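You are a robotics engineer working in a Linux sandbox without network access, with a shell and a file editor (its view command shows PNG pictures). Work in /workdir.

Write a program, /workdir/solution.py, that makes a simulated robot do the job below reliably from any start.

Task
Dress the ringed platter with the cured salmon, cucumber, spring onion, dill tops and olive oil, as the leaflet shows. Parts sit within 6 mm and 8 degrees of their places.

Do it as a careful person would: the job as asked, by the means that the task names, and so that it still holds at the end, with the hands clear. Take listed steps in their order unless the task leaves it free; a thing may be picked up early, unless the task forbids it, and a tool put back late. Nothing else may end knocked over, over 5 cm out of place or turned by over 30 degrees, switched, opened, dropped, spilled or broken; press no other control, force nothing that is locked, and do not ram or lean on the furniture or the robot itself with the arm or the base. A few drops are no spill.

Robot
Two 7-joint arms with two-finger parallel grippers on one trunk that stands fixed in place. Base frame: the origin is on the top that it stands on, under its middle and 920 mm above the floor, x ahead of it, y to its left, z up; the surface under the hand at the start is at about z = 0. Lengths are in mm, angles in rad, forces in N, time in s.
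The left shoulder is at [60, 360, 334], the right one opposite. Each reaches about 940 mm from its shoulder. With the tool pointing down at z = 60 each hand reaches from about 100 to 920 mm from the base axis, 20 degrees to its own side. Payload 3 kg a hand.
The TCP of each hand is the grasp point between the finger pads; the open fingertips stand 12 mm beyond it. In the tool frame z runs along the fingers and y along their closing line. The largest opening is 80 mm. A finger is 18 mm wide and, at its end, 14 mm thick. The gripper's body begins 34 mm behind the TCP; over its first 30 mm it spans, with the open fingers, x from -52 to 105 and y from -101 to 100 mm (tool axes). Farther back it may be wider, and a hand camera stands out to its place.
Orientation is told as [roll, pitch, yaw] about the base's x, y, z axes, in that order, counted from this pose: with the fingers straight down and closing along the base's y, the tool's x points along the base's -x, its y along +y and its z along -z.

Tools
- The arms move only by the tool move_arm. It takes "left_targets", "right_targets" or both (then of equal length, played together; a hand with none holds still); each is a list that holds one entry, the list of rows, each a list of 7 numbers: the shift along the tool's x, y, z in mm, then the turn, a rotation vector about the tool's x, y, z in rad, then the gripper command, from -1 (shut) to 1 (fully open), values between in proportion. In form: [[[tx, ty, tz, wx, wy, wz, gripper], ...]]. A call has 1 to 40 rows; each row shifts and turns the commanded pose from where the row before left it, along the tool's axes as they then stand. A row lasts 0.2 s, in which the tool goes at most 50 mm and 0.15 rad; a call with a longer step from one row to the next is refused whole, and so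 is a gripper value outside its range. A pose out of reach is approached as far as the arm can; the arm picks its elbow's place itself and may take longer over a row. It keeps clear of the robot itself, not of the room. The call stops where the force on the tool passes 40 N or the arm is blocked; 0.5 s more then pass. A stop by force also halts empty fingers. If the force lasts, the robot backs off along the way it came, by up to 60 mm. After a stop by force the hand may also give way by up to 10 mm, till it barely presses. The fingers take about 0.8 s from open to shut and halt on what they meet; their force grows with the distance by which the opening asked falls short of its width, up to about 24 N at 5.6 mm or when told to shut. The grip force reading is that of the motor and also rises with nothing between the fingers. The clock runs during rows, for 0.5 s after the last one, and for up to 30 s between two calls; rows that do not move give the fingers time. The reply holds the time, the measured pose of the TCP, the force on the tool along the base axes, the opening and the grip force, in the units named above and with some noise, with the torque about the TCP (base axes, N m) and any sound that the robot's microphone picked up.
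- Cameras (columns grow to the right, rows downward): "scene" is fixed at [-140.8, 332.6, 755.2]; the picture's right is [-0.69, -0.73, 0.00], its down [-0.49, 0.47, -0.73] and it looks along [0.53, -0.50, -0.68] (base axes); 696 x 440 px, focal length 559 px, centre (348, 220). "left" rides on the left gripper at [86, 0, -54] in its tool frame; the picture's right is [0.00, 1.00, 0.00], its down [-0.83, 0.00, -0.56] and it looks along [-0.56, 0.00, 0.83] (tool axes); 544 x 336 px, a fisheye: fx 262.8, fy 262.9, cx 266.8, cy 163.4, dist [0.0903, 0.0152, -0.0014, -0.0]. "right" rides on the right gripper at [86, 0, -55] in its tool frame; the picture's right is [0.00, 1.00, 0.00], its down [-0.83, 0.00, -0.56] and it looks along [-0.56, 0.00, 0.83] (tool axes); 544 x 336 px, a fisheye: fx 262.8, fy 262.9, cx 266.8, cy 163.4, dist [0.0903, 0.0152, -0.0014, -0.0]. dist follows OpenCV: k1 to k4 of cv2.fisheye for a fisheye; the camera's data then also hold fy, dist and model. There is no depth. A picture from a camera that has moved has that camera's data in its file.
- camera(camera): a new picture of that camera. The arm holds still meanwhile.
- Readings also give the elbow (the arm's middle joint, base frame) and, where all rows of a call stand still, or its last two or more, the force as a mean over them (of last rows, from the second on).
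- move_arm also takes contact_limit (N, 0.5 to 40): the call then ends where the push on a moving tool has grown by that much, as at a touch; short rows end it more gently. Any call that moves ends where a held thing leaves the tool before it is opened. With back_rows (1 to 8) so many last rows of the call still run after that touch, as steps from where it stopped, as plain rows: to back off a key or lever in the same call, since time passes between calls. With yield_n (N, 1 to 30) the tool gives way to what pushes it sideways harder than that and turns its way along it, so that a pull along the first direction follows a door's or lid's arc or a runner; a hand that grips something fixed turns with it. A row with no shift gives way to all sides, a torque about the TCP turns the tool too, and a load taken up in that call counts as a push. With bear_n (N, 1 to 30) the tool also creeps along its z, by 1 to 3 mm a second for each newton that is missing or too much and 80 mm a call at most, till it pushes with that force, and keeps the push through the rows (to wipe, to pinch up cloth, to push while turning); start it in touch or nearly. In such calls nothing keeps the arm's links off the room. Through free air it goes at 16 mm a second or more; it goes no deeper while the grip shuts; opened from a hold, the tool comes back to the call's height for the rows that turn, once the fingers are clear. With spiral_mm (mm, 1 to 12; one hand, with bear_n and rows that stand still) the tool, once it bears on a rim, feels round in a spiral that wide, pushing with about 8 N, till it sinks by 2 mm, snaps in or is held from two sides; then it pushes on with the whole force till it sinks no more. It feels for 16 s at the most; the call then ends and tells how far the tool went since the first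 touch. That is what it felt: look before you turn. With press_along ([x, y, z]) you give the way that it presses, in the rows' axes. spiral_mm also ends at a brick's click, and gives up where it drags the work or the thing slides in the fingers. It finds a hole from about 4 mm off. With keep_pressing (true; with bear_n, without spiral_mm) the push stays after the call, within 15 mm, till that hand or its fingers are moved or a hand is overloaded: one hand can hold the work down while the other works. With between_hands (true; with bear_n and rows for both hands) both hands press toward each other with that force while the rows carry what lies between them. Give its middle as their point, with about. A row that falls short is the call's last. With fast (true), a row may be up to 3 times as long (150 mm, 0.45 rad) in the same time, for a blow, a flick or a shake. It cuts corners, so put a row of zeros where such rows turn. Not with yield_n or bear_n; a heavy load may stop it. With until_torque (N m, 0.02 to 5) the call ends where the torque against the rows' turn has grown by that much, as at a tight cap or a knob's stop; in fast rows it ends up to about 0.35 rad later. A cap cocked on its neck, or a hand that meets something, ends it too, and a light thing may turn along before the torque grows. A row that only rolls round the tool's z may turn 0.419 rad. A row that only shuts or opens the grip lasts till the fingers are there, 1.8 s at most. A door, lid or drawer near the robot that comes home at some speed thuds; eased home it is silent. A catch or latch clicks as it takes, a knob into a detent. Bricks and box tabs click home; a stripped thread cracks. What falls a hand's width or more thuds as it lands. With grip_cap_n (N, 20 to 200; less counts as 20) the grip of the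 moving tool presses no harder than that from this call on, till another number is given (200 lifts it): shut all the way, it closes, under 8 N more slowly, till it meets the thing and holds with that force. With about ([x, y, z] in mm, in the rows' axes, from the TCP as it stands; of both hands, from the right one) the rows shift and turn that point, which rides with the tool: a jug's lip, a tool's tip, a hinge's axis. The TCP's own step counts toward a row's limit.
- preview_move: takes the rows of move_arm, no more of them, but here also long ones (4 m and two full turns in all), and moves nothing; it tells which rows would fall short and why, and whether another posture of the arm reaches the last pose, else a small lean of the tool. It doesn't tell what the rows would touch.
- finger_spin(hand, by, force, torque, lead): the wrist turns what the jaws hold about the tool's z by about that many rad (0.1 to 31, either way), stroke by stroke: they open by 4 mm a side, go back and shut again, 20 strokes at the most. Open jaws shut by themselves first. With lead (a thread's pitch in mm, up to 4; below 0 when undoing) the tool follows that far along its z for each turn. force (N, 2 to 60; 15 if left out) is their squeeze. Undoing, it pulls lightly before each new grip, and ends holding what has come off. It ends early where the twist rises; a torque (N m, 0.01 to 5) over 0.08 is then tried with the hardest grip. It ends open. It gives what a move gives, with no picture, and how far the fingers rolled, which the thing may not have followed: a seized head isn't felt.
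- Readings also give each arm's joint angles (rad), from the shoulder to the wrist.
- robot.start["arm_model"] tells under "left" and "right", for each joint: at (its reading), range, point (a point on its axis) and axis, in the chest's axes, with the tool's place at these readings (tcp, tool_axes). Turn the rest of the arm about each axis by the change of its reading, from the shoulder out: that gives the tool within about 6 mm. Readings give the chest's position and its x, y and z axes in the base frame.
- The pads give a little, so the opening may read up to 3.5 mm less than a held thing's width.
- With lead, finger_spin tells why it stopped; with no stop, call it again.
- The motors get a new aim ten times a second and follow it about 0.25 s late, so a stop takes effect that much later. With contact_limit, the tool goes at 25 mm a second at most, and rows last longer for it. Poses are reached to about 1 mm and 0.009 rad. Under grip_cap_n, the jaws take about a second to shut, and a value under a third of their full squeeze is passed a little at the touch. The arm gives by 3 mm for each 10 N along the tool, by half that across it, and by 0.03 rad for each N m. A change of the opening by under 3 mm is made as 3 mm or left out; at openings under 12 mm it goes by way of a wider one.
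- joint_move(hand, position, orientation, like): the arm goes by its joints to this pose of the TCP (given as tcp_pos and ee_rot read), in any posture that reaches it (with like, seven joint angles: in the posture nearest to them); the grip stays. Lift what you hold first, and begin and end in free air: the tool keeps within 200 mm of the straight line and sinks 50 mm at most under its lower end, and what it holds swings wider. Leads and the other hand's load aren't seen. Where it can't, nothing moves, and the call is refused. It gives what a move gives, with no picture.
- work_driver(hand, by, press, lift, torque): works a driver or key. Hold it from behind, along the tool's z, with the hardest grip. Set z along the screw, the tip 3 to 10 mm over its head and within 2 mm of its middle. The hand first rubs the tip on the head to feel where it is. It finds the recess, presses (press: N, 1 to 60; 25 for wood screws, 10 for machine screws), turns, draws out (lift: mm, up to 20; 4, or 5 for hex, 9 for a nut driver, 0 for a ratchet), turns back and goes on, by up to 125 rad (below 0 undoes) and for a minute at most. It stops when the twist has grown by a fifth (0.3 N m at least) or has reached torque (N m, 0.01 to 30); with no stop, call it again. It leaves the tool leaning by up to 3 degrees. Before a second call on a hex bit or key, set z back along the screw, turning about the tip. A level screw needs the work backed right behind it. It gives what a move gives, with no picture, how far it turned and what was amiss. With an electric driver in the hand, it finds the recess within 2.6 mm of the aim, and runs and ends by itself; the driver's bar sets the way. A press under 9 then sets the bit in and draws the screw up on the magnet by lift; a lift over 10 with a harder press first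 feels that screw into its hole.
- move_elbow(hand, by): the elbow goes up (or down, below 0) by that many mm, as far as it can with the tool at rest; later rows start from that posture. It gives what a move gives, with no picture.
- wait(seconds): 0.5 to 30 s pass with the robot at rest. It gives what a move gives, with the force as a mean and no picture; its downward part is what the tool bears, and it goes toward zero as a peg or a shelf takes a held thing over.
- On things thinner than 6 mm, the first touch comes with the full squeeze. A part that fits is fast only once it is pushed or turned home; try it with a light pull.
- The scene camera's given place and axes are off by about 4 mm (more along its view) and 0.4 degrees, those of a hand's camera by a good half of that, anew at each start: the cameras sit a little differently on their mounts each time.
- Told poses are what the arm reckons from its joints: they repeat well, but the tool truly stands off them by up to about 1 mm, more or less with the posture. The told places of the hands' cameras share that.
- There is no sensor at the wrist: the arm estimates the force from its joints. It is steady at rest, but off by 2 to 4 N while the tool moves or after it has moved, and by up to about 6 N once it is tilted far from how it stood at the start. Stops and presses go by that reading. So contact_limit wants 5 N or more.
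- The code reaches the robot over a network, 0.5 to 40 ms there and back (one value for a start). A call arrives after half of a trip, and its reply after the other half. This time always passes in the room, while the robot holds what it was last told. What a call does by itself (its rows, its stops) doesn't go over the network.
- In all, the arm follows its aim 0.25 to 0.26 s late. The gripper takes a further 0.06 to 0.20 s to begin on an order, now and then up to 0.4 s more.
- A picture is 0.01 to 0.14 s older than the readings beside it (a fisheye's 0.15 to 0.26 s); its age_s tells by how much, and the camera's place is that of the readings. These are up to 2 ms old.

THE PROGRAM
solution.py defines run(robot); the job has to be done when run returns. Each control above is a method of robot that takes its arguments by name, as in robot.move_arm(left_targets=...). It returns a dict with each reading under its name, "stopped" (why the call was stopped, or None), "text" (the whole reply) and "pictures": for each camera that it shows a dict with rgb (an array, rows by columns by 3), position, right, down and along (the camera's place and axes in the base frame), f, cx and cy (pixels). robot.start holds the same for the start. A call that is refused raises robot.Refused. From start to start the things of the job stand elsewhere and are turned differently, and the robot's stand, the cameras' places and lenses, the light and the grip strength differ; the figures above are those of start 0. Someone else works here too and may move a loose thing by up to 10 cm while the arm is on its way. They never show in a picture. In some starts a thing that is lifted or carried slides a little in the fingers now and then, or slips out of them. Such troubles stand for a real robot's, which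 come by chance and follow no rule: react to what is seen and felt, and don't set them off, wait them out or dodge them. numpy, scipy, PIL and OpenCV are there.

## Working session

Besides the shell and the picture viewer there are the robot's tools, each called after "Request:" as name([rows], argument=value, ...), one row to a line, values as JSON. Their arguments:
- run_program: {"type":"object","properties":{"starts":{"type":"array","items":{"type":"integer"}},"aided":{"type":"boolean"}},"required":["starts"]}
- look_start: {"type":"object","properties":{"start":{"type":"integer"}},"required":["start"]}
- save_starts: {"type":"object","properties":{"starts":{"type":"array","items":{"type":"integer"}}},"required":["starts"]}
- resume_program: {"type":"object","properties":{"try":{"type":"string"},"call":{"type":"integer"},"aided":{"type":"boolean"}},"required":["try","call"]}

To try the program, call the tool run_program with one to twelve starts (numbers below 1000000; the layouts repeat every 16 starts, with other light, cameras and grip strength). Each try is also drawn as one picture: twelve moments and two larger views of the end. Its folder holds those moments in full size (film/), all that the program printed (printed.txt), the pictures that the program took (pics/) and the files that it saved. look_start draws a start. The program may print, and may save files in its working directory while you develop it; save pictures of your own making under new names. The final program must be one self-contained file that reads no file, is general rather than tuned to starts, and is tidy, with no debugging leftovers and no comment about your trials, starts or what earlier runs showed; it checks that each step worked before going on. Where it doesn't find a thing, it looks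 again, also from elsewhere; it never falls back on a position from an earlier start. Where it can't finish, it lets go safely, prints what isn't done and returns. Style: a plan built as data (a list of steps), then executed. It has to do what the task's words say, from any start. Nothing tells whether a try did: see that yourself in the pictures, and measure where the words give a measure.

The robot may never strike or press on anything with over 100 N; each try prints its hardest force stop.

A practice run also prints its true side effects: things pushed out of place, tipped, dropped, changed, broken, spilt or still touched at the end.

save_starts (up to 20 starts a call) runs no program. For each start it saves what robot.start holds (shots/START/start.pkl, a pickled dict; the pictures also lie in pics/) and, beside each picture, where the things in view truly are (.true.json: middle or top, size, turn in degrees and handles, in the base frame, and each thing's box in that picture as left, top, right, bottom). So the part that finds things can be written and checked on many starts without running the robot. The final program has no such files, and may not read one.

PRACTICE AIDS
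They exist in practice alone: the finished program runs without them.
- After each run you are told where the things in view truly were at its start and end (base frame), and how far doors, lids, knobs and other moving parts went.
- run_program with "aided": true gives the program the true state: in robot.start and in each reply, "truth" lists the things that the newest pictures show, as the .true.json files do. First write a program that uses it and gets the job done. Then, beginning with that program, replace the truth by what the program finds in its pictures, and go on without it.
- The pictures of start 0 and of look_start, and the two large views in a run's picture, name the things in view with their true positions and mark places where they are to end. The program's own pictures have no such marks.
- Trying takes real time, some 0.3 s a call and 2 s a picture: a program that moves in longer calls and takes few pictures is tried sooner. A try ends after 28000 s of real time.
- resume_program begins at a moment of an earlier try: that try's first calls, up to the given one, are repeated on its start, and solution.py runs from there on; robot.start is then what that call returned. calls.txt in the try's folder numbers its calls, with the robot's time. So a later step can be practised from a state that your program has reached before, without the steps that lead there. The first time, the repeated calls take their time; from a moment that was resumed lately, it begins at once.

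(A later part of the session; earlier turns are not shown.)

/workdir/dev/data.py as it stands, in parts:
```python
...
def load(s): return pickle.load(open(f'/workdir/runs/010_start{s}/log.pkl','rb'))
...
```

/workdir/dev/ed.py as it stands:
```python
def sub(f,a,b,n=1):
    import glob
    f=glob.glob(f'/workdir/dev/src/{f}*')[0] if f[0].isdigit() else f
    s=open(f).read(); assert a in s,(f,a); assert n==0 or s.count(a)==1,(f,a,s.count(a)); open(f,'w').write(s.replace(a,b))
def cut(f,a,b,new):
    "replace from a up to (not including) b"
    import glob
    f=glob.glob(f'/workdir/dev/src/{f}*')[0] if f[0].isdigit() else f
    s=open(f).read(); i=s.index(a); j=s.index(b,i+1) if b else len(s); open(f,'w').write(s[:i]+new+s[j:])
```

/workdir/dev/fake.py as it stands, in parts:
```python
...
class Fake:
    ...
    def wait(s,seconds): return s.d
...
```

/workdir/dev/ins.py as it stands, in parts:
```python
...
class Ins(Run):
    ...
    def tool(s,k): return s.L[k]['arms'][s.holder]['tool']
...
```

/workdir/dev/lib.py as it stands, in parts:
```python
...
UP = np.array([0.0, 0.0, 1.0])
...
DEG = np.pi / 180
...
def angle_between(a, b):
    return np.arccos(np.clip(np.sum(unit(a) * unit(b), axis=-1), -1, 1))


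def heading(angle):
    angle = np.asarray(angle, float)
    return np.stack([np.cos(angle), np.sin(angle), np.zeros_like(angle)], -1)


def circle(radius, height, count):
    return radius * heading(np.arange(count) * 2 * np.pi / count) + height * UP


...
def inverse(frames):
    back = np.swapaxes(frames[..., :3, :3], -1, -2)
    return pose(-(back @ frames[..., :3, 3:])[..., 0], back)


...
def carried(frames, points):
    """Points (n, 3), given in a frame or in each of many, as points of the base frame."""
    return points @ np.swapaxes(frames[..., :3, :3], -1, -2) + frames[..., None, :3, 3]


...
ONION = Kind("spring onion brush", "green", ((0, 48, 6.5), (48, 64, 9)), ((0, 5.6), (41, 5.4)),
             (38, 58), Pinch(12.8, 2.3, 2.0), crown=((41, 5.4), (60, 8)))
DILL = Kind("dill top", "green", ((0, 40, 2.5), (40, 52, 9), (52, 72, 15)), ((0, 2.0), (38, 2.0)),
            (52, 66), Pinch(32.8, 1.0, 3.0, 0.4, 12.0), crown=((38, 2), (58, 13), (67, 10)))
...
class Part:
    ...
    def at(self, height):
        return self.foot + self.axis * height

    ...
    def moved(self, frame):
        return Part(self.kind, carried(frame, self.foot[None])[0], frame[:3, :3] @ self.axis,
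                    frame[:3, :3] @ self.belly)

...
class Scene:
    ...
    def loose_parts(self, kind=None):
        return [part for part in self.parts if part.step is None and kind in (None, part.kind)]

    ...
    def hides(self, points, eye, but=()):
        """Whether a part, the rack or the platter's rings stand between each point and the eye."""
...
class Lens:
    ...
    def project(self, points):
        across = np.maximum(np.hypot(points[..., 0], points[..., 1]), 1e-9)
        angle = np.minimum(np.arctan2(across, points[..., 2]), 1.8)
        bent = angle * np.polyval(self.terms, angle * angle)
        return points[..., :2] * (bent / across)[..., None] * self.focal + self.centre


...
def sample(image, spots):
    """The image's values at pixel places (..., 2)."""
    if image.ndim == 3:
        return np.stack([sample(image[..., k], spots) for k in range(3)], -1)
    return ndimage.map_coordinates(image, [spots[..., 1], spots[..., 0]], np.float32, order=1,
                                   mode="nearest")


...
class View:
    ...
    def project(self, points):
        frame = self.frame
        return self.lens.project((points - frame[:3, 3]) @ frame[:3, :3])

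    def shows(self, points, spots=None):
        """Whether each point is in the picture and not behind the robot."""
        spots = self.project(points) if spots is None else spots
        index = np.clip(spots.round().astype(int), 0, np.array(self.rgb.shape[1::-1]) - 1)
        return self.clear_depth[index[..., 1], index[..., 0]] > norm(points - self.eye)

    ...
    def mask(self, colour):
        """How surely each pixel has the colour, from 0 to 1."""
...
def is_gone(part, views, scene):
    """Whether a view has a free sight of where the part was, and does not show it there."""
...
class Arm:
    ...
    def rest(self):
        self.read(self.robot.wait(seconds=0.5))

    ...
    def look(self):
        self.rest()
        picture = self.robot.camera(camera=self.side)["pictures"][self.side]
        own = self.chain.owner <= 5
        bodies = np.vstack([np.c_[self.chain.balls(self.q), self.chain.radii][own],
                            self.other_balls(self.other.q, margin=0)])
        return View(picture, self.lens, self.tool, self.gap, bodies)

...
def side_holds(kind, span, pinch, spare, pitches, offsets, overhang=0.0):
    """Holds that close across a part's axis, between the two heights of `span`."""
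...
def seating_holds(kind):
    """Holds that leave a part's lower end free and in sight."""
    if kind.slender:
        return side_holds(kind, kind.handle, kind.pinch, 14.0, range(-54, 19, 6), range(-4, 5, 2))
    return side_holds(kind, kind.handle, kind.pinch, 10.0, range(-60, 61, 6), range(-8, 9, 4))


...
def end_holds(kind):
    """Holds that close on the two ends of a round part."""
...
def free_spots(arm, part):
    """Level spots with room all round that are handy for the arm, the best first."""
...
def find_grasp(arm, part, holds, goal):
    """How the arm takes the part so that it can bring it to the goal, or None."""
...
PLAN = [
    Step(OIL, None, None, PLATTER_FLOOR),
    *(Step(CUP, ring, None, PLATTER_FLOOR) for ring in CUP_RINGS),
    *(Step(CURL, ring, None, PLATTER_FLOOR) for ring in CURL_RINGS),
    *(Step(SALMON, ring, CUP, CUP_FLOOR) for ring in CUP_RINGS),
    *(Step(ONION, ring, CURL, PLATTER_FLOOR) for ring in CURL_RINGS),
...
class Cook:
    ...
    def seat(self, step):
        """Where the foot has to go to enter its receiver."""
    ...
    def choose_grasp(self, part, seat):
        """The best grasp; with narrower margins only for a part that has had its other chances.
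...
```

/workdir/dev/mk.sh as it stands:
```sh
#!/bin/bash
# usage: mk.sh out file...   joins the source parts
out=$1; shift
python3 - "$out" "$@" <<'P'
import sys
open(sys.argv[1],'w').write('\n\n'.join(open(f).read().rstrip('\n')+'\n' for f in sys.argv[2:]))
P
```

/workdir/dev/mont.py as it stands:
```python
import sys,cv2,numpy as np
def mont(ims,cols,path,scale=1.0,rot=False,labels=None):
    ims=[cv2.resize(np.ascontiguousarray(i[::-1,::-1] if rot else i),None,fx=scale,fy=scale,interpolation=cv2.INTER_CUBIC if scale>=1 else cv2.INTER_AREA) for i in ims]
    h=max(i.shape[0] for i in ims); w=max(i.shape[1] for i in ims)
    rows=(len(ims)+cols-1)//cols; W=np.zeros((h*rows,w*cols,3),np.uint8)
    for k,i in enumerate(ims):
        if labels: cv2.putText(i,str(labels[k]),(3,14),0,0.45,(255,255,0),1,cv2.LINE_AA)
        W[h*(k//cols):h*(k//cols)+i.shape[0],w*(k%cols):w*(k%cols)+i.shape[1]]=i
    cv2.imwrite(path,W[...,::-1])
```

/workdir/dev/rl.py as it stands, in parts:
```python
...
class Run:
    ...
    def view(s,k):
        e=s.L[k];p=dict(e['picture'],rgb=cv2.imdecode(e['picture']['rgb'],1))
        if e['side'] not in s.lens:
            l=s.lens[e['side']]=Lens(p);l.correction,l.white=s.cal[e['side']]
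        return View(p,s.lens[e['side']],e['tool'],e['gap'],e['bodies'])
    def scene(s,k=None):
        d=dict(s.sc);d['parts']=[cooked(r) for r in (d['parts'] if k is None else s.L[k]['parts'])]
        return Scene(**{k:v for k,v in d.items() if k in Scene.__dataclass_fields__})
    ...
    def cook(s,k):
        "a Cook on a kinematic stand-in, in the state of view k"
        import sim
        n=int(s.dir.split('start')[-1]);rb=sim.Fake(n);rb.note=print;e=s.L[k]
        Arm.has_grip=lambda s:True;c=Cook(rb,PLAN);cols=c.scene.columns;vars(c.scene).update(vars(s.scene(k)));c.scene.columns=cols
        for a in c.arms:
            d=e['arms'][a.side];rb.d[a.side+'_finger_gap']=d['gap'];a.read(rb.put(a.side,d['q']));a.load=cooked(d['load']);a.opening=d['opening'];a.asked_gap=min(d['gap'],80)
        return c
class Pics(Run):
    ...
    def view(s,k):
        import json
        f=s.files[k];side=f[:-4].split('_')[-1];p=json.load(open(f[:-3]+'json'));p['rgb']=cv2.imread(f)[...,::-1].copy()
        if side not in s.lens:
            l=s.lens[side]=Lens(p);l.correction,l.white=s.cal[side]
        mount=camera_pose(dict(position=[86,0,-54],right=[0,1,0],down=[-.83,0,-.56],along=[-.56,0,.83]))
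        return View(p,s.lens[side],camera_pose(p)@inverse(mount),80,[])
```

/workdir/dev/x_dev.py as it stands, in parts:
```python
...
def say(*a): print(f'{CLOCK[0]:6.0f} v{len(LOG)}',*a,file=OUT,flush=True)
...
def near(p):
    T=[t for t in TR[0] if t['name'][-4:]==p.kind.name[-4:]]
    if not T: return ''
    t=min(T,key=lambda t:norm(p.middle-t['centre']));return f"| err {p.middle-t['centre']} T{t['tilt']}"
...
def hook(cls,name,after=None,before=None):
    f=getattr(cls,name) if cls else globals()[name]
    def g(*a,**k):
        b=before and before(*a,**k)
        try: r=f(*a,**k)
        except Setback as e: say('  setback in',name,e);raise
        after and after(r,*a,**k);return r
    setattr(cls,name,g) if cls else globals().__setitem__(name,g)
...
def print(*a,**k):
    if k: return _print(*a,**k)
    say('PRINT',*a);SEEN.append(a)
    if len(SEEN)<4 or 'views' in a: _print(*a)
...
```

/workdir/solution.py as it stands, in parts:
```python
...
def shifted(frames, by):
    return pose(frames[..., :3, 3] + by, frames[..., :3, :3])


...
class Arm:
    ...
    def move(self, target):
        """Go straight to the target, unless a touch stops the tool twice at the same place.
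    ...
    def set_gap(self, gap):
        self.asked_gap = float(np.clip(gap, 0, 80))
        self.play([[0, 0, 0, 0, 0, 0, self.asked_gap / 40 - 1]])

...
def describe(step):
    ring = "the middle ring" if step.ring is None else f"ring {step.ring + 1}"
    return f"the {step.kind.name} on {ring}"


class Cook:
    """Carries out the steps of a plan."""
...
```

View /workdir/v/a.png

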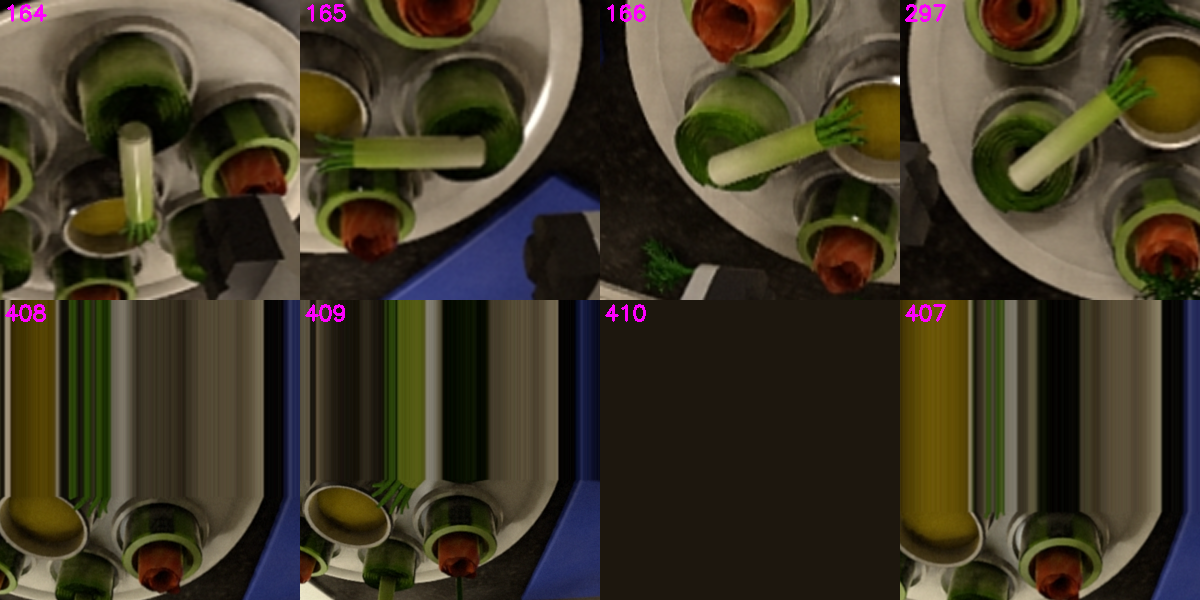

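```bash
cd /workdir/dev; export OMP_NUM_THREADS=1; cat > t158.py <<'E'
from rl import *
def shares(part,views,sc):
    core=np.array([part.at(h) for h in np.linspace(34,52,8)]);o=[]
    for v in views:
        free=v.shows(core)&~sc.hides(core,v.eye,[part])
        o.append(round(float(sample(cv2.dilate(v.mask('green'),np.ones((5,5))),v.project(core[free])).mean()),2) if free.sum()>3 else None)
    return o
for f in sorted(glob.glob('/workdir/runs/08[35]*/log.pkl')):
    r=Run(f.split('/')[-2]);row=[]
    hg=[(k,e['arms'][e['side']]['load'][0][-4:]) for k,e in enumerate(r.L) if 'has_grip' in e['tag'] and e['arms'][e['side']]['load']]
    for st in (10,11,12):
        K=[k for k,e in enumerate(r.L) if e['step']==st];k=K[-1];sc=r.scene(k+1)
        P=[p for p in sc.parts if p.step==PLAN[st]]
        if P:
            n=3 if 'views_round' in r.L[k]['tag'] else 2
            row.append(shares(P[0],[r.view(j) for j in range(k-n+1,k+1)],sc))
    sc=r.scene();V=[r.view(j) for j in range(len(r.L)-3,len(r.L))]
    print(r.dir[-12:],row,'end',[min([x for x in shares(p,V,sc) if x is not None],default=None) for p in sc.parts if p.kind is ONION and p.step],'hg',[x for x in hg if x[1] not in('roll',' top')],sum(x[1]=='roll' for x in hg))
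E
cat > t159.py <<'E'
from rl import *
import time
r=Run('085_start311');c=r.cook(185);sc=c.scene;p=sc.loose_parts(ONION)[0];p.belly=-UP;print(p.foot,p.axis*10,[free_spots(a,p) for a in c.arms])
for m in ((671,182,6.5),(240,65,14.5),(464,-337,6.5)):
  for yaw in range(0,360,90):
    p.axis=heading(yaw*DEG)+[0,0,.02];p.foot=np.array(m)-32*p.axis;t=time.time()
    print(m,yaw,[ (g:=find_grasp(a,p,seating_holds(ONION),c.seat(PLAN[12]))) and round(g.cost,1) for a in c.arms],round(time.time()-t))
E
timeout 200 python3 t158.py > /tmp/a.txt & timeout 200 python3 t159.py; wait; cat /tmp/a.txt;  sed -n '/DROP the spring/,/== the dill/p' ../runs/085_start304/dev.txt | grep -v "measure_load" | cut -c1-150 | head -24
```

```text
[644.5 167.2   6.3] [8.7 5.  0.2] [array([[ 240.,   66.,    8.],
       [ 339., -348.,    8.],
       [ 231.,  138.,    8.]]), array([[240.,  66.,   8.],
       [672., 183.,   0.],
       [231., 138.,   8.]])]
(671, 182, 6.5) 0 [None, None] 0
(671, 182, 6.5) 90 [None, None] 0
(671, 182, 6.5) 180 [None, None] 0
(671, 182, 6.5) 270 [None, None] 0
(240, 65, 14.5) 0 [None, None] 0
(240, 65, 14.5) 90 [None, None] 0
(240, 65, 14.5) 180 [None, None] 0
(240, 65, 14.5) 270 [None, None] 0
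(464, -337, 6.5) 0 [None, None] 0
(464, -337, 6.5) 90 [None, None] 0
(464, -337, 6.5) 180 [None, None] 0
(464, -337, 6.5) 270 [None, None] 0
083_start304 [[1.0, 1.0], [1.0, 1.0], [1.0, 1.0]] end [1.0, 1.0, 1.0] hg [] 0
083_start305 [[1.0, 1.0], [1.0, 1.0], [1.0, 1.0]] end [1.0, 1.0, 1.0] hg [] 0
083_start306 [[1.0, 1.0], [1.0, 1.0], [1.0, 1.0]] end [1.0, 1.0, 1.0] hg [] 1
083_start307 [[1.0, 1.0], [1.0, 1.0], [1.0, 1.0]] end [1.0, 1.0, 1.0] hg [] 0
083_start308 [[1.0, 1.0], [1.0, 1.0], [1.0, 1.0]] end [1.0, 1.0, 1.0] hg [] 0
083_start309 [[1.0, 1.0], [1.0, 1.0], [1.0, 1.0]] end [1.0, 1.0, 1.0] hg [] 0
083_start310 [[1.0, 1.0], [1.0, 1.0], [1.0, 1.0]] end [1.0, 1.0, 1.0] hg [] 2
083_start311 [[1.0, 1.0], [1.0, 1.0], [1.0, 1.0]] end [1.0, 1.0, 1.0] hg [] 0
083_start312 [[1.0, 1.0], [1.0, 1.0], [1.0, 1.0]] end [1.0, 1.0, 1.0] hg [] 0
083_start313 [[1.0, 1.0], [1.0, 1.0], [1.0, 1.0]] end [1.0, 1.0, 1.0] hg [] 2
083_start314 [[1.0, 1.0], [1.0, 1.0], [1.0, 1.0]] end [1.0, 1.0, 1.0] hg [] 0
083_start315 [[1.0, 1.0], [1.0, 1.0], [1.0, 1.0]] end [1.0, 1.0, 1.0] hg [] 0
085_start304 [[1.0, 1.0], [1.0, 1.0]] end [1.0, 1.0] hg [(173, 'rush'), (176, 'rush'), (179, 'rush'), (184, 'rush'), (185, 'rush'), (186, 'rush'), (187, 'rush'), (190, 'rush'), (193, 'rush'), (196, 'rush'), (197, 'rush'), (198, 'rush')] 0
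085_start305 [[1.0, 1.0], [1.0, 1.0]] end [1.0, 1.0] hg [(152, 'rush'), (153, 'rush'), (154, 'rush')] 0
085_start306 [[1.0, 1.0], [1.0, 1.0], [0.6, 0.62, 0.57]] end [1.0, 1.0, 0.37] hg [(161, 'rush'), (162, 'rush'), (163, 'rush')] 0
085_start308 [[1.0, 1.0], [1.0, 1.0]] end [1.0, 1.0] hg [(163, 'rush'), (164, 'rush'), (165, 'rush')] 0
085_start309 [[1.0, 1.0], [1.0, 1.0], [1.0, 1.0]] end [1.0, 1.0, 1.0] hg [] 1
085_start311 [[1.0, 1.0], [1.0, 1.0]] end [1.0, 1.0] hg [(161, 'rush'), (162, 'rush'), (163, 'rush')] 0
085_start317 [[1.0, 1.0], [1.0, 1.0]] end [1.0, 1.0] hg [(156, 'rush'), (161, 'rush')] 0
085_start318 [[1.0, 1.0], [1.0, 1.0], [1.0, 1.0]] end [1.0, 1.0, 1.0] hg [] 0
  1106 v173 DROP the spring onion brush on ring 6
  1107 v173   STOP move_arm row 3 (right hand): the force on the tool changed by as much as 
  1108 v173   STOP move_arm row 2 (right hand): the force on the tool changed by as much as 
  1108 v173 move short [ 8.4 -3.1 21.4] F 0.1
  1113 v176   STOP move_arm row 2 (right hand): the force on the tool changed by as much as 
  1114 v176   STOP move_arm row 3 (right hand): the force on the tool changed by as much as 
  1114 v176 move short [10.  -3.1 18.1] F 0.2
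  1119 v179   STOP move_arm row 2 (right hand): the force on the tool changed by as much as 
  1120 v179   STOP move_arm row 2 (right hand): the force on the tool changed by as much as 
  1120 v179 move short [12.7 -4.1 15.6] F 0.0
  1125 v182   STOP move_arm row 2 (right hand): the force on the tool changed by as much as 
  1126 v182   STOP move_arm row 2 (right hand): the force on the tool changed by as much as 
  1126 v182 move short [13.4 -2.5 12.6] F 0.0
  1127 v182   STOP move_arm row 2 (right hand): the force on the tool changed by as much as 
  1128 v182   STOP move_arm row 2 (right hand): the force on the tool changed by as much as 
  1128 v182 move short [14.1 -2.4 26.7] F 0.3
  1131 v184   STOP move_arm row 2 (right hand): the force on the tool changed by as much as 
  1132 v184   STOP move_arm row 2 (right hand): the force on the tool changed by as much as 
  1132 v184 move short [14.4 -2.8 47. ] F 0.2
  1134 v185   setback in lower it stopped 49 mm above its seat
  1138 v186 move short [-0.1 -0.   1.4] F 0.3
  1138 v186   setback in deliver it stopped 49 mm above its seat
  1138 v186 PRINT the spring onion brush on ring 6: it stopped 49 mm above its seat
  1139 v186 == the spring onion brush on ring 6
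```

```bash
cd /workdir/dev; export OMP_NUM_THREADS=1; cat > e.py <<'E'
from ed import sub
sub('70','''def handle_holds(kind):''','''def shallow_holds():
    """Seating holds on a lying onion brush, with only the lower corners of the pads."""
    return side_holds(ONION, ONION.handle, ONION.pinch, 10.0, (-60, -54, -48, 48, 54, 60),
                      (-10.6, -10, -9, 9, 10, 10.6), least_contact=4)


def stalk_holds():
    """Holds anywhere along an onion brush that has fallen."""
    return side_holds(ONION, (0, 60), ONION.pinch, 5.0, np.r_[-126:-53:12, 54:127:12],
                      np.r_[-10:-3:1.5, 4:11:1.5], overhang=7.0)


def handle_holds(kind):''')
sub('70','''offsets, overhang=0.0):''','''offsets, overhang=0.0, least_contact=6):''')
sub('70','''(contact >= 6)''','''(contact >= least_contact)''')
sub('70','''        options += [(any_side, False), (end_holds(kind), False)]
    else:''','''        options += [(shallow_holds(), None)] * int(part.tilt > 60 * DEG)
        options += [(holds, False) for holds in (any_side, stalk_holds(), end_holds(kind))]
    else:''')
sub('60','''        """Whether the load is felt in the fingers, or at least seen there."""
        if self.grip_force < 1:
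            self.rest()
        return (self.grip_force > 0.6
                or not is_gone(self.load.moved(self.tool), [self.look()], self.scene))
''','''        """Whether the load is felt in the fingers, or at least seen there.

        An onion brush has to be felt: it looks much the same once it has dropped into its curl.
        """
        if self.grip_force < 1:
            self.rest()
        return (self.grip_force > 0.6 or self.load.kind is not ONION
                and not is_gone(self.load.moved(self.tool), [self.look()], self.scene))
''')
sub('54','''def is_gone(part, views, scene):''','''def is_gone(part, views, scene, least_share=0.6):''')
sub('54','''np.mean(shares) < 0.6''','''np.mean(shares) < least_share''')
sub('54','''    if agreement < needed or is_gone(part, views, scene):''','''    if agreement < needed or is_gone(part, views, scene, 0.85 if part.kind is ONION else 0.6):''')
E
python3 e.py; ./mk.sh lib.py src/*.py; awk 'length>100' lib.py
cat > t159.py <<'E'
from rl import *
import time
r=Run('085_start311');c=r.cook(185);sc=c.scene;p=sc.loose_parts(ONION)[0];p.belly=-UP
for m in ((671,182,6.5),(240,65,14.5),(464,-337,5.7)):
  for yaw in range(30,360,90):
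    p.axis=heading(yaw*DEG)+[0,0,.02];p.foot=np.array(m)-32*p.axis;t=time.time()
    G=[find_grasp(a,p,shallow_holds(),c.seat(PLAN[12])) for a in c.arms]
    print(m,yaw,[g and (round(g.cost,1),carried(inverse(p.frame),g.approach.tool[None,:3,3])[0],round(angle_between(g.approach.tool[:3,2],-UP)/DEG)) for g in G],round(time.time()-t))
E
cat > t160.py <<'E'
from rl import *
import time
T=[]
for n,k,kind in ((305,168,ONION),(308,179,ONION),(311,174,ONION),(317,179,ONION),(308,286,DILL)):
    r=Run(f'085_start{n}');c=r.cook(k);sc=c.scene;p=sc.loose_parts(kind)[0];p.belly=-UP;p.failures=3;t=time.time()
    v=r.view(k-1);im=v.rgb[...,::-1].copy();s=v.project(np.array([p.foot,p.middle]));cv2.circle(im,tuple(s[0].astype(int)),2,(255,0,255),-1)
    T.append(cv2.resize(cv2.getRectSubPix(im,(180,180),tuple(s[1])),(300,300),interpolation=cv2.INTER_CUBIC))
    try:
        g=c.choose_grasp(p,c.seat(PLAN[12 if kind is ONION else 15]));l=p.moved(inverse(g.approach.tool))
        print(n,'cramped',sc.cramped,g.arm.side,type(g.goal).__name__,'open',g.holds.opening,'foot',l.foot,'axis',l.axis*10,'z',g.approach.tool[:3,2]*10,round(g.cost,1),round(time.time()-t))
    except Setback as e: print(n,e,p.foot-sc.platter[:3,3],p.axis*10,round(time.time()-t))
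cv2.imwrite('../v/a.png',np.hstack(T))
E
timeout 280 python3 t160.py > /tmp/a.txt & timeout 280 python3 t159.py | sed 's/np.float64//g;s/array//g'; wait; cat /tmp/a.txt
```

```text
(671, 182, 6.5) 30 [None, ((7.2), ([-8.7, -5. , 47.8]), 41)] 1
(671, 182, 6.5) 120 [None, ((7.6), ([ 5. , -8.7, 47.8]), 41)] 1
(671, 182, 6.5) 210 [None, None] 3
(671, 182, 6.5) 300 [None, None] 1
(240, 65, 14.5) 30 [((7.2), ([-8.7, -5. , 47.8]), 41), ((7.2), ([-8.7, -5. , 47.8]), 41)] 1
(240, 65, 14.5) 120 [None, None] 2
(240, 65, 14.5) 210 [None, None] 2
(240, 65, 14.5) 300 [((7.2), ([-5. ,  8.7, 47.8]), 41), ((7.2), ([-5. ,  8.7, 47.8]), 41)] 1
(464, -337, 5.7) 30 [None, None] 0
(464, -337, 5.7) 120 [((7.6), ([ 5. , -8.7, 47.8]), 41), ((7.6), ([ 5. , -8.7, 47.8]), 41)] 1
(464, -337, 5.7) 210 [((8.2), ([ 8.7,  5. , 47.8]), 41), None] 0
(464, -337, 5.7) 300 [None, None] 0
305 cramped False right Stopover open 17.8 foot [21.4 -0.   4.1] axis [-9.8  0.   2.1] z [ 0.  -2.7 -9.6] 9.8 18
308 no hand can take the spring onion brush where it is [ 34.3 -19.2  18.8] [ 8.5 -5.3 -0.3] 27
311 no hand can take the spring onion brush where it is [ -0.1 -42.7  17.8] [  0.5 -10.    0.1] 27
317 no hand can take the spring onion brush where it is [ -3.8 -51.7  19. ] [ 6.6  7.5 -0.1] 30
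308 no hand can take the dill top where it is [139.2 -38.7   1.9] [-6.4 -7.4  2. ] 8
```

View /workdir/v/a.png

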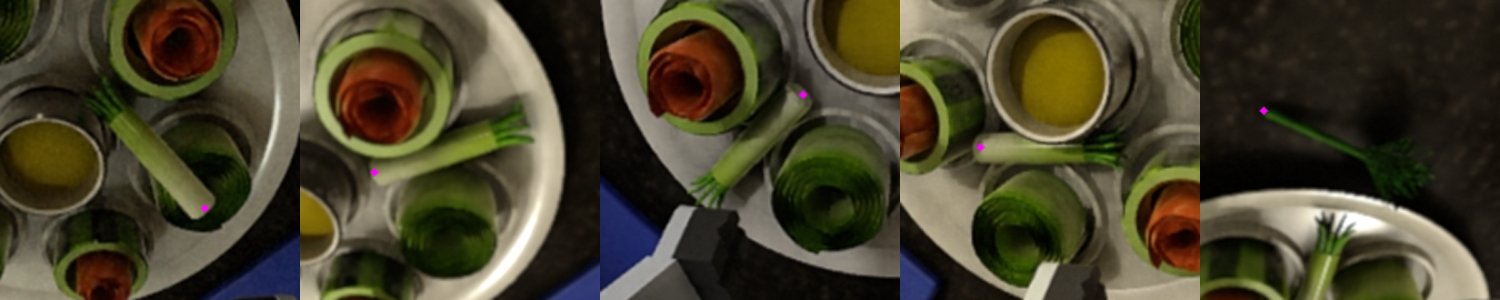

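```bash
cd /workdir/dev; export OMP_NUM_THREADS=1; cat > e.py <<'E'
from ed import sub
sub('70','''np.r_[-10:-3:1.5, 4:11:1.5], overhang=7.0)''','''np.r_[-9.5:-3:1.5, 3.5:10:1.5], overhang=7.0)''')
sub('30','''radius, height - top)
                 for middle''','''radius, height - top) - part_margin
                 for middle''')
E
python3 e.py; ./mk.sh lib.py src/*.py; awk 'length>100' lib.py
cat > t161.py <<'E'
from rl import *
bad=0;n=0
for f in sorted(glob.glob('/workdir/runs/08[35]*/log.pkl')+glob.glob('/workdir/runs/06[79]*/log.pkl')):
    r=Run(f.split('/')[-2])
    for st in (10,11,12):
        K=[k for k,e in enumerate(r.L) if e['step']==st]
        if not K or K[-1]+1>=len(r.L): continue
        k=K[-1];sc=r.scene(k+1);P=[p for p in sc.parts if p.step==PLAN[st]]
        if P:
            m=3 if 'views_round' in r.L[k]['tag'] else 2;V=[r.view(j) for j in range(k-m+1,k+1)];n+=1
            if is_gone(P[0],V,sc,.93): print(r.dir[-12:],st,is_gone(P[0],V,sc,.85))
    hg=[k for k,e in enumerate(r.L) if 'has_grip' in e['tag'] and e['arms'][e['side']]['load'] and e['arms'][e['side']]['load'][0][-4:]=='rush']
    if hg and '085' not in f: print(f,hg)
print(n)
E
timeout 280 python3 t160.py > /tmp/a.txt & timeout 280 python3 t161.py; wait; cat /tmp/a.txt
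```

```text
085_start306 12 True
127
305 cramped False right Stopover open 17.8 foot [21.3 -0.   3.6] axis [-9.8  0.   2.1] z [ 0.  -2.7 -9.6] 9.9 21
308 cramped True right Stopover open 22.8 foot [50.5  0.   8. ] axis [-10.  -0.  -0.] z [ -0.2   0.2 -10. ] 8.4 17
311 cramped False left Stopover open 17.8 foot [49.8  0.   9.5] axis [-10.  -0.  -0.] z [  0.   -0.1 -10. ] 11.2 12
317 no hand can take the spring onion brush where it is [ -3.8 -51.7  19. ] [ 6.6  7.5 -0.1] 32
308 no hand can take the dill top where it is [139.2 -38.7   1.9] [-6.4 -7.4  2. ] 8
```

```bash
cd /workdir/dev; grep -h -B1 -A14 "opening 12.0\|cramped True" ../runs/085_*/dev.txt | grep -v "fit \|move short" | cut -c1-140 | head -50; cat > x_drop2.py <<'E'
ATTEMPTS=4
def EXTRA(env):
    rb=env['robot'];rng=np.random.default_rng(int(abs(rb.start['left_tcp_pos'][0]*1000+rb.start['pictures']['left']['f']*1e4))%100000)
    rings=list(rng.permutation([1,3,5])[:2])
    PLAN[:]=[s for s in PLAN if s.ring in rings]
    todo={s for s in PLAN if s.kind is ONION};old=Cook.line_up
    def line_up(self,arm,step,planned,views):
        target=old(self,arm,step,planned,views)
        if step in todo:
            todo.remove(step)
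            off=rng.uniform(9,16)*heading(rng.uniform(0,6.3))
            arm.move(shifted(target,off+(self.seat(step).depth+rng.uniform(12,35))*UP))
            g=arm.asked_gap;arm.set_gap(g+14);rb.wait(seconds=2);arm.set_gap(g);say('DROP',describe(step))
        return target
    Cook.line_up=line_up
    hook(Cook,'take',lambda r,s,p,g:p.kind is ONION and p.tilt>.5 and (g.arm.look(),say('STEM taken F',g.arm.grip_force,near(g.arm.load.moved(g.arm.tool)))))
    hook(Cook,'choose_grasp',lambda g,s,p,seat:say('opening',g.holds.opening,'cramped',s.scene.cramped))
E
./mk.sh ../solution.py src/*.py x_dev.py x_drop2.py; python3 -m py_compile ../solution.py
```

```text
  2085 v344 plan left StopoverFalse cost 10.9 lean 5 axis 126 h -2 off 3 w 4.0
  2085 v344 opening 12.0 cramped False
  2135 v345 squeeze ask 3.4 gap 4.3 F 0.1
  2136 v345 squeeze ask 12.0 gap 12.2 F 0.1
  2137 v345 squeeze ask 3.1 gap 3.6 F 3.7
  2143 v346 STEM taken F 4.0 | err [-2.9  0.2 -2.2] T124
  2152 v346 release left side 90 gap 3.6 stem y 0.1 belly -121 spin []
  2178 v349 inspect  top [239.7 -34.9  16.3] t78 | err [ 2.7  1.1 -1.7] T80 n 15
  2178 v349 plan left Seat cost 3.8 lean 42 axis -36 h 58 off 4 w 32.8
  2178 v349 opening 46.8 cramped False
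  2198 v350 squeeze ask 31.8 gap 31.4 F 0.1
  2200 v350 squeeze ask 31.2 gap 31.4 F 0.1
--
  2472 v385 plan left StopoverFalse cost 13.5 lean -9 axis 118 h 57 off 4 w 34.8
  2472 v385 opening 39.8 cramped True
  2522 v386 squeeze ask 32.7 gap 32.7 F 0.1
  2524 v386 squeeze ask 32.1 gap 31.7 F 0.1
  2526 v386 squeeze ask 31.6 gap 31.7 F 0.0
  2528 v386 squeeze ask 31.0 gap 30.7 F 0.0
  2529 v386 squeeze ask 30.4 gap 30.7 F 0.0
  2531 v386 squeeze ask 29.9 gap 29.7 F 0.0
  2533 v386 squeeze ask 29.3 gap 29.7 F 0.1
  2535 v386 squeeze ask 28.8 gap 29.0 F 1.4
  2537 v386 squeeze ask 28.4 gap 28.7 F 2.8
  2548 v386 release left side 120 gap 28.7 stem y -0.1 belly 31 spin []
  2579 v389 inspect  top [243.5 -30.4  17.3] t76 | err [ 2.5 -0.4  2.3] T77 n 15
  2579 v389 plan right Seat cost 2.5 lean 40 axis -36 h 59 off 4 w 32.8
  2579 v389 opening 46.8 cramped False
--
  1066 v177 plan left StopoverFalse cost 9.7 lean 2 axis -90 h 31 off 12 w 65
  1066 v177 opening 74.0 cramped True
  1090 v178   STOP move_arm row 4 (left hand): the force on the tool changed by as much as w
  1093 v178 squeeze ask 62.7 gap 64.2 F 4.6
  1120 v181 inspect rush [670.8 180.4   7. ] t89 | err [-0.2  0.4  0. ] T89 n 16
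  1120 v181 plan left StopoverFalse cost 7.0 lean -1 axis -90 h 48 off 8 w 12.8
  1120 v181 opening 22.8 cramped False
  1132 v182 squeeze ask 10.5 gap 12.2 F 6.9
  1156 v185 inspect rush [672.2 183.1   6.9] t89 | err [ 0.2  1.1 -0.1] T88 n 16
  1156 v185 plan left StopoverFalse cost 7.0 lean -1 axis -90 h 48 off 8 w 12.8
  1156 v185 opening 22.8 cramped False
--
  1268 v206 plan right StopoverFalse cost 8.6 lean 16 axis 79 h 58 off 0 w 34.8
  1268 v206 opening 39.8 cramped True
  1308 v207   STOP move_arm row 5 (right hand): the force on the tool changed by as much as 
  1311 v207 squeeze ask 33.8 gap 33.0 F 6.4
  1322 v207 release right side -30 gap 33.0 stem y 0.3 belly -63 spin []
  1340 v210 inspect  top [239.1  31.3  16.3] t78 | err [1.1 0.3 2.3] T78 n 16
  1340 v210 plan left Seat cost 3.2 lean 36 axis -42 h 58 off 4 w 32.8
  1340 v210 opening 46.8 cramped False
  1359 v211 squeeze ask 31.8 gap 31.9 F 0.1
```

Request:
run_program(starts=[304,305,306,308,310,318], aided=true)

```text
start 304: the program ran to its end; ended at 872 s after 613 calls; force stops 0; side effects: none; picture: runs/086_start304/film.png
truly, at the start (base frame, mm): ringed platter middle [350.0, -220.0, 7.0], turned -90.0 degrees; cucumber cup middle [212.0, 59.0, 21.0], turned -90.0 degrees; salmon roll middle [254.0, -463.0, 23.0], turned -114.0 degrees; dill top middle [574.0, 72.0, 6.0], turned 127.0 degrees; cucumber ribbon curl middle [411.0, 10.0, 14.0], turned 14.0 degrees; spring onion brush middle [495.0, 38.0, 37.0], turned -90.0 degrees; cucumber cup middle [322.0, -66.0, 17.0], turned -176.0 degrees; salmon roll middle [186.0, -335.0, 14.0], turned 8.0 degrees; dill top middle [501.0, -139.0, 6.0], turned 79.0 degrees; cucumber ribbon curl middle [193.0, -112.0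, 19.0], turned 158.0 degrees; spring onion brush middle [495.0, -26.0, 37.0], turned -90.0 degrees; cucumber cup middle [181.0, -247.0, 13.0], turned 95.0 degrees; salmon roll middle [469.0, -391.0, 15.0], turned 18.0 degrees; dill top middle [493.0, -328.0, 6.0], turned 35.0 degrees; cucumber ribbon curl middle [345.0, -1.0, 14.0], turned 5.0 degrees; spring onion brush middle [495.0, -90.0, 37.0], turned -90.0 degrees
truly, at the end (base frame, mm): ringed platter middle [350.0, -220.0, 7.0], turned -90.0 degrees; salmon roll middle [254.0, -463.0, 23.0], turned -114.0 degrees; spring onion brush middle [474.0, -484.0, 7.0], turned -120.0 degrees; cucumber cup middle [322.0, -66.0, 17.0], turned -176.0 degrees; salmon roll middle [186.0, -335.0, 14.0], turned 8.0 degrees; dill top middle [501.0, -139.0, 6.0], turned 79.0 degrees; cucumber ribbon curl middle [284.0, -220.0, 23.0], turned -79.0 degrees; spring onion brush middle [415.0, -326.0, 17.0], turned -158.0 degrees; cucumber cup middle [181.0, -247.0, 13.0], turned 95.0 degrees; salmon roll middle [469.0, -391.0, 15.0], turned 18.0 degrees; dill top middle [493.0, -328.0, 6.0], turned 35.0 degrees; cucumber ribbon curl middle [385.0, -279.0, 23.0], turned -26.0 degrees; spring onion brush middle [284.0, -221.0, 41.0], turned -155.0 degrees; olive oil dish middle [184.0, -454.0, 22.0], turned -139.0 degrees
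the spring onion brush on ring 4: it has shifted in the fingers
the spring onion brush on ring 6: it has slipped out of the fingers
the spring onion brush on ring 6: it has missed the hole
128 views 984 s

start 305: the program ran to its end; ended at 488 s after 380 calls; force stops 0; side effects: none; picture: runs/086_start305/film.png
truly, at the start (base frame, mm): ringed platter middle [350.0, -120.0, 7.0], turned -90.0 degrees; cucumber cup middle [175.0, -95.0, 13.0], turned -100.0 degrees; salmon roll middle [248.0, -438.0, 15.0], turned 76.0 degrees; dill top middle [548.0, 189.0, 6.0], turned 168.0 degrees; cucumber ribbon curl middle [273.0, 159.0, 22.0], turned -90.0 degrees; spring onion brush middle [495.0, 138.0, 37.0], turned -90.0 degrees; cucumber cup middle [190.0, 149.0, 21.0], turned -101.0 degrees; salmon roll middle [203.0, -200.0, 15.0], turned -179.0 degrees; dill top middle [393.0, 139.0, 6.0], turned 6.0 degrees; cucumber ribbon curl middle [337.0, 94.0, 14.0], turned -174.0 degrees; spring onion brush middle [495.0, 74.0, 37.0], turned -90.0 degrees; cucumber cup middle [420.0, 41.0, 13.0], turned -56.0 degrees; salmon roll middle [242.0, -323.0, 23.0], turned -83.0 degrees; dill top middle [512.0, -203.0, 6.0], turned -102.0 degrees; cucumber ribbon curl middle [378.0, -281.0, 22.0], turned 80.0 degrees; spring onion brush middle [495.0, 10.0, 37.0], turned -90.0 degrees
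truly, at the end (base frame, mm): ringed platter middle [350.0, -120.0, 7.0], turned -90.0 degrees; cucumber cup middle [175.0, -95.0, 13.0], turned -100.0 degrees; salmon roll middle [248.0, -438.0, 15.0], turned 76.0 degrees; dill top middle [548.0, 189.0, 6.0], turned 168.0 degrees; cucumber ribbon curl middle [273.0, 159.0, 22.0], turned -90.0 degrees; spring onion brush middle [495.0, 138.0, 37.0], turned -90.0 degrees; cucumber cup middle [190.0, 149.0, 21.0], turned -101.0 degrees; salmon roll middle [203.0, -200.0, 15.0], turned -179.0 degrees; dill top middle [393.0, 139.0, 6.0], turned 6.0 degrees; cucumber ribbon curl middle [384.0, -61.0, 23.0], turned 175.0 degrees; spring onion brush middle [384.0, -178.0, 41.0], turned -112.0 degrees; cucumber cup middle [420.0, 41.0, 13.0], turned -56.0 degrees; salmon roll middle [242.0, -323.0, 23.0], turned -83.0 degrees; dill top middle [512.0, -203.0, 6.0], turned -102.0 degrees; cucumber ribbon curl middle [383.0, -179.0, 23.0], turned 84.0 degrees; spring onion brush middle [383.0, -60.0, 41.0], turned -84.0 degrees
the spring onion brush on ring 2: it has shifted in the fingers
the spring onion brush on ring 6: it has slipped out of the fingers
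90 views 606 s

start 306: the program ran to its end; ended at 667 s after 456 calls; force stops 0; side effects: none; picture: runs/086_start306/film.png
truly, at the start (base frame, mm): ringed platter middle [350.0, -70.0, 7.0], turned -90.0 degrees; cucumber cup middle [212.0, 209.0, 21.0], turned -90.0 degrees; salmon roll middle [175.0, -121.0, 15.0], turned 57.0 degrees; dill top middle [621.0, 189.0, 6.0], turned -107.0 degrees; cucumber ribbon curl middle [189.0, -42.0, 14.0], turned 118.0 degrees; spring onion brush middle [477.0, 207.0, 37.0], turned -88.0 degrees; cucumber cup middle [380.0, 193.0, 13.0], turned -138.0 degrees; salmon roll middle [413.0, -228.0, 14.0], turned -81.0 degrees; dill top middle [504.0, -18.0, 6.0], turned 155.0 degrees; cucumber ribbon curl middle [273.0, 145.0, 22.0], turned -20.0 degrees; spring onion brush middle [479.0, 143.0, 37.0], turned -88.0 degrees; cucumber cup middle [212.0, 81.0, 21.0], turned -40.0 degrees; salmon roll middle [495.0, -94.0, 15.0], turned 44.0 degrees; dill top middle [504.0, -151.0, 6.0], turned -12.0 degrees; cucumber ribbon curl middle [273.0, 81.0, 22.0], turned 50.0 degrees; spring onion brush middle [481.0, 79.0, 37.0], turned -88.0 degrees
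truly, at the end (base frame, mm): ringed platter middle [350.0, -70.0, 7.0], turned -90.0 degrees; cucumber cup middle [212.0, 209.0, 21.0], turned -90.0 degrees; salmon roll middle [175.0, -121.0, 15.0], turned 57.0 degrees; dill top middle [621.0, 189.0, 6.0], turned -107.0 degrees; cucumber ribbon curl middle [282.0, -69.0, 23.0], turned -172.0 degrees; spring onion brush middle [281.0, -68.0, 41.0], turned -54.0 degrees; cucumber cup middle [380.0, 193.0, 13.0], turned -138.0 degrees; salmon roll middle [413.0, -228.0, 14.0], turned -81.0 degrees; dill top middle [504.0, -18.0, 6.0], turned 155.0 degrees; cucumber ribbon curl middle [383.0, -10.0, 23.0], turned -58.0 degrees; spring onion brush middle [269.0, -74.0, 68.0], turned -93.0 degrees; cucumber cup middle [212.0, 81.0, 21.0], turned -40.0 degrees; salmon roll middle [495.0, -94.0, 15.0], turned 44.0 degrees; dill top middle [504.0, -151.0, 6.0], turned -12.0 degrees; cucumber ribbon curl middle [273.0, 81.0, 22.0], turned 50.0 degrees; spring onion brush middle [384.0, -12.0, 41.0], turned -72.0 degrees
the spring onion brush on ring 2: it has shifted in the fingers
the spring onion brush on ring 4: it has slipped out of the fingers
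109 views 796 s

start 308: the program ran to its end; ended at 468 s after 343 calls; force stops 0; side effects: none; picture: runs/086_start308/film.png
truly, at the start (base frame, mm): ringed platter middle [350.0, -120.0, 7.0], turned -90.0 degrees; cucumber cup middle [212.0, 159.0, 21.0], turned -90.0 degrees; salmon roll middle [172.0, -257.0, 15.0], turned -176.0 degrees; dill top middle [630.0, 136.0, 6.0], turned -85.0 degrees; cucumber ribbon curl middle [379.0, 67.0, 14.0], turned -179.0 degrees; spring onion brush middle [495.0, 138.0, 37.0], turned -90.0 degrees; cucumber cup middle [212.0, 95.0, 21.0], turned -65.0 degrees; salmon roll middle [184.0, -403.0, 15.0], turned 93.0 degrees; dill top middle [518.0, -60.0, 6.0], turned 107.0 degrees; cucumber ribbon curl middle [189.0, -140.0, 14.0], turned -68.0 degrees; spring onion brush middle [495.0, 74.0, 37.0], turned -90.0 degrees; cucumber cup middle [183.0, 3.0, 21.0], turned -160.0 degrees; salmon roll middle [271.0, -439.0, 15.0], turned 116.0 degrees; dill top middle [442.0, 192.0, 6.0], turned -34.0 degrees; cucumber ribbon curl middle [311.0, 50.0, 20.0], turned -58.0 degrees; spring onion brush middle [495.0, 10.0, 37.0], turned -90.0 degrees
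truly, at the end (base frame, mm): ringed platter middle [350.0, -120.0, 7.0], turned -90.0 degrees; cucumber cup middle [212.0, 159.0, 21.0], turned -90.0 degrees; salmon roll middle [172.0, -257.0, 15.0], turned -176.0 degrees; dill top middle [630.0, 136.0, 6.0], turned -85.0 degrees; cucumber ribbon curl middle [383.0, -61.0, 23.0], turned 175.0 degrees; spring onion brush middle [495.0, 138.0, 37.0], turned -90.0 degrees; cucumber cup middle [212.0, 95.0, 21.0], turned -65.0 degrees; salmon roll middle [184.0, -403.0, 15.0], turned 93.0 degrees; dill top middle [518.0, -60.0, 6.0], turned 107.0 degrees; cucumber ribbon curl middle [281.0, -121.0, 23.0], turned 163.0 degrees; spring onion brush middle [280.0, -121.0, 41.0], turned 42.0 degrees; cucumber cup middle [183.0, 3.0, 21.0], turned -160.0 degrees; salmon roll middle [271.0, -439.0, 15.0], turned 116.0 degrees; dill top middle [442.0, 192.0, 6.0], turned -34.0 degrees; cucumber ribbon curl middle [311.0, 50.0, 20.0], turned -58.0 degrees; spring onion brush middle [383.0, -60.0, 41.0], turned -95.0 degrees
the spring onion brush on ring 4: it has shifted in the fingers
81 views 621 s

start 310: the program ran to its end; ended at 511 s after 386 calls; force stops 0; side effects: none; picture: runs/086_start310/film.png
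truly, at the start (base frame, mm): ringed platter middle [350.0, -320.0, 7.0], turned -90.0 degrees; cucumber cup middle [193.0, -296.0, 13.0], turned -80.0 degrees; salmon roll middle [304.0, -565.0, 23.0], turned 128.0 degrees; dill top middle [425.0, -144.0, 6.0], turned -48.0 degrees; cucumber ribbon curl middle [357.0, -138.0, 14.0], turned -79.0 degrees; spring onion brush middle [509.0, -48.0, 37.0], turned -89.0 degrees; cucumber cup middle [173.0, -83.0, 19.0], turned 103.0 degrees; salmon roll middle [186.0, -406.0, 15.0], turned -117.0 degrees; dill top middle [433.0, -51.0, 6.0], turned 95.0 degrees; cucumber ribbon curl middle [342.0, -58.0, 14.0], turned 106.0 degrees; spring onion brush middle [510.0, -112.0, 37.0], turned -89.0 degrees; cucumber cup middle [174.0, -162.0, 20.0], turned -74.0 degrees; salmon roll middle [495.0, -596.0, 15.0], turned -75.0 degrees; dill top middle [527.0, -269.0, 6.0], turned 154.0 degrees; cucumber ribbon curl middle [273.0, -169.0, 22.0], turned 50.0 degrees; spring onion brush middle [511.0, -176.0, 37.0], turned -89.0 degrees
truly, at the end (base frame, mm): ringed platter middle [350.0, -320.0, 7.0], turned -90.0 degrees; cucumber cup middle [193.0, -296.0, 13.0], turned -80.0 degrees; salmon roll middle [304.0, -565.0, 23.0], turned 128.0 degrees; dill top middle [425.0, -144.0, 6.0], turned -48.0 degrees; cucumber ribbon curl middle [384.0, -379.0, 23.0], turned -117.0 degrees; spring onion brush middle [383.0, -379.0, 41.0], turned -83.0 degrees; cucumber cup middle [173.0, -83.0, 19.0], turned 103.0 degrees; salmon roll middle [186.0, -406.0, 15.0], turned -117.0 degrees; dill top middle [433.0, -51.0, 6.0], turned 95.0 degrees; cucumber ribbon curl middle [342.0, -58.0, 14.0], turned 106.0 degrees; spring onion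 brush middle [282.0, -319.0, 41.0], turned -134.0 degrees; cucumber cup middle [174.0, -162.0, 20.0], turned -74.0 degrees; salmon roll middle [495.0, -596.0, 15.0], turned -75.0 degrees; dill top middle [527.0, -269.0, 6.0], turned 154.0 degrees; cucumber ribbon curl middle [282.0, -320.0, 23.0], turned -149.0 degrees; spring onion brush middle [271.0, -261.0, 18.0], turned -144.0 degrees
the spring onion brush on ring 4: it has slipped out of the fingers
the spring onion brush on ring 6: it has shifted in the fingers
88 views 619 s

start 318: the program ran to its end; ended at 518 s after 381 calls; force stops 0; side effects: none; picture: runs/086_start318/film.png
truly, at the start (base frame, mm): ringed platter middle [350.0, -170.0, 7.0], turned -90.0 degrees; cucumber cup middle [212.0, 109.0, 21.0], turned -90.0 degrees; salmon roll middle [171.0, -335.0, 15.0], turned 32.0 degrees; dill top middle [537.0, 42.0, 6.0], turned -31.0 degrees; cucumber ribbon curl middle [273.0, 109.0, 22.0], turned -90.0 degrees; spring onion brush middle [495.0, 88.0, 37.0], turned -90.0 degrees; cucumber cup middle [176.0, -6.0, 21.0], turned 72.0 degrees; salmon roll middle [180.0, -445.0, 15.0], turned 158.0 degrees; dill top middle [680.0, 84.0, 6.0], turned -67.0 degrees; cucumber ribbon curl middle [321.0, 10.0, 18.0], turned -15.0 degrees; spring onion brush middle [495.0, 24.0, 37.0], turned -90.0 degrees; cucumber cup middle [411.0, 39.0, 13.0], turned -31.0 degrees; salmon roll middle [360.0, -433.0, 23.0], turned -172.0 degrees; dill top middle [454.0, 135.0, 6.0], turned 173.0 degrees; cucumber ribbon curl middle [178.0, -157.0, 14.0], turned -107.0 degrees; spring onion brush middle [495.0, -40.0, 37.0], turned -90.0 degrees
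truly, at the end (base frame, mm): ringed platter middle [350.0, -170.0, 7.0], turned -90.0 degrees; cucumber cup middle [212.0, 109.0, 21.0], turned -90.0 degrees; salmon roll middle [171.0, -335.0, 15.0], turned 32.0 degrees; dill top middle [537.0, 42.0, 6.0], turned -31.0 degrees; cucumber ribbon curl middle [273.0, 109.0, 22.0], turned -90.0 degrees; spring onion brush middle [495.0, 88.0, 37.0], turned -90.0 degrees; cucumber cup middle [176.0, -6.0, 21.0], turned 72.0 degrees; salmon roll middle [180.0, -445.0, 15.0], turned 158.0 degrees; dill top middle [680.0, 84.0, 6.0], turned -67.0 degrees; cucumber ribbon curl middle [383.0, -229.0, 23.0], turned -168.0 degrees; spring onion brush middle [382.0, -229.0, 41.0], turned -96.0 degrees; cucumber cup middle [411.0, 39.0, 13.0], turned -31.0 degrees; salmon roll middle [360.0, -433.0, 23.0], turned -172.0 degrees; dill top middle [454.0, 135.0, 6.0], turned 173.0 degrees; cucumber ribbon curl middle [283.0, -171.0, 23.0], turned -97.0 degrees; spring onion brush middle [283.0, -171.0, 41.0], turned 117.0 degrees
the spring onion brush on ring 4: it has shifted in the fingers
the spring onion brush on ring 6: it has shifted in the fingers
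the spring onion brush on ring 6: it has shifted in the fingers
91 views 657 s
```

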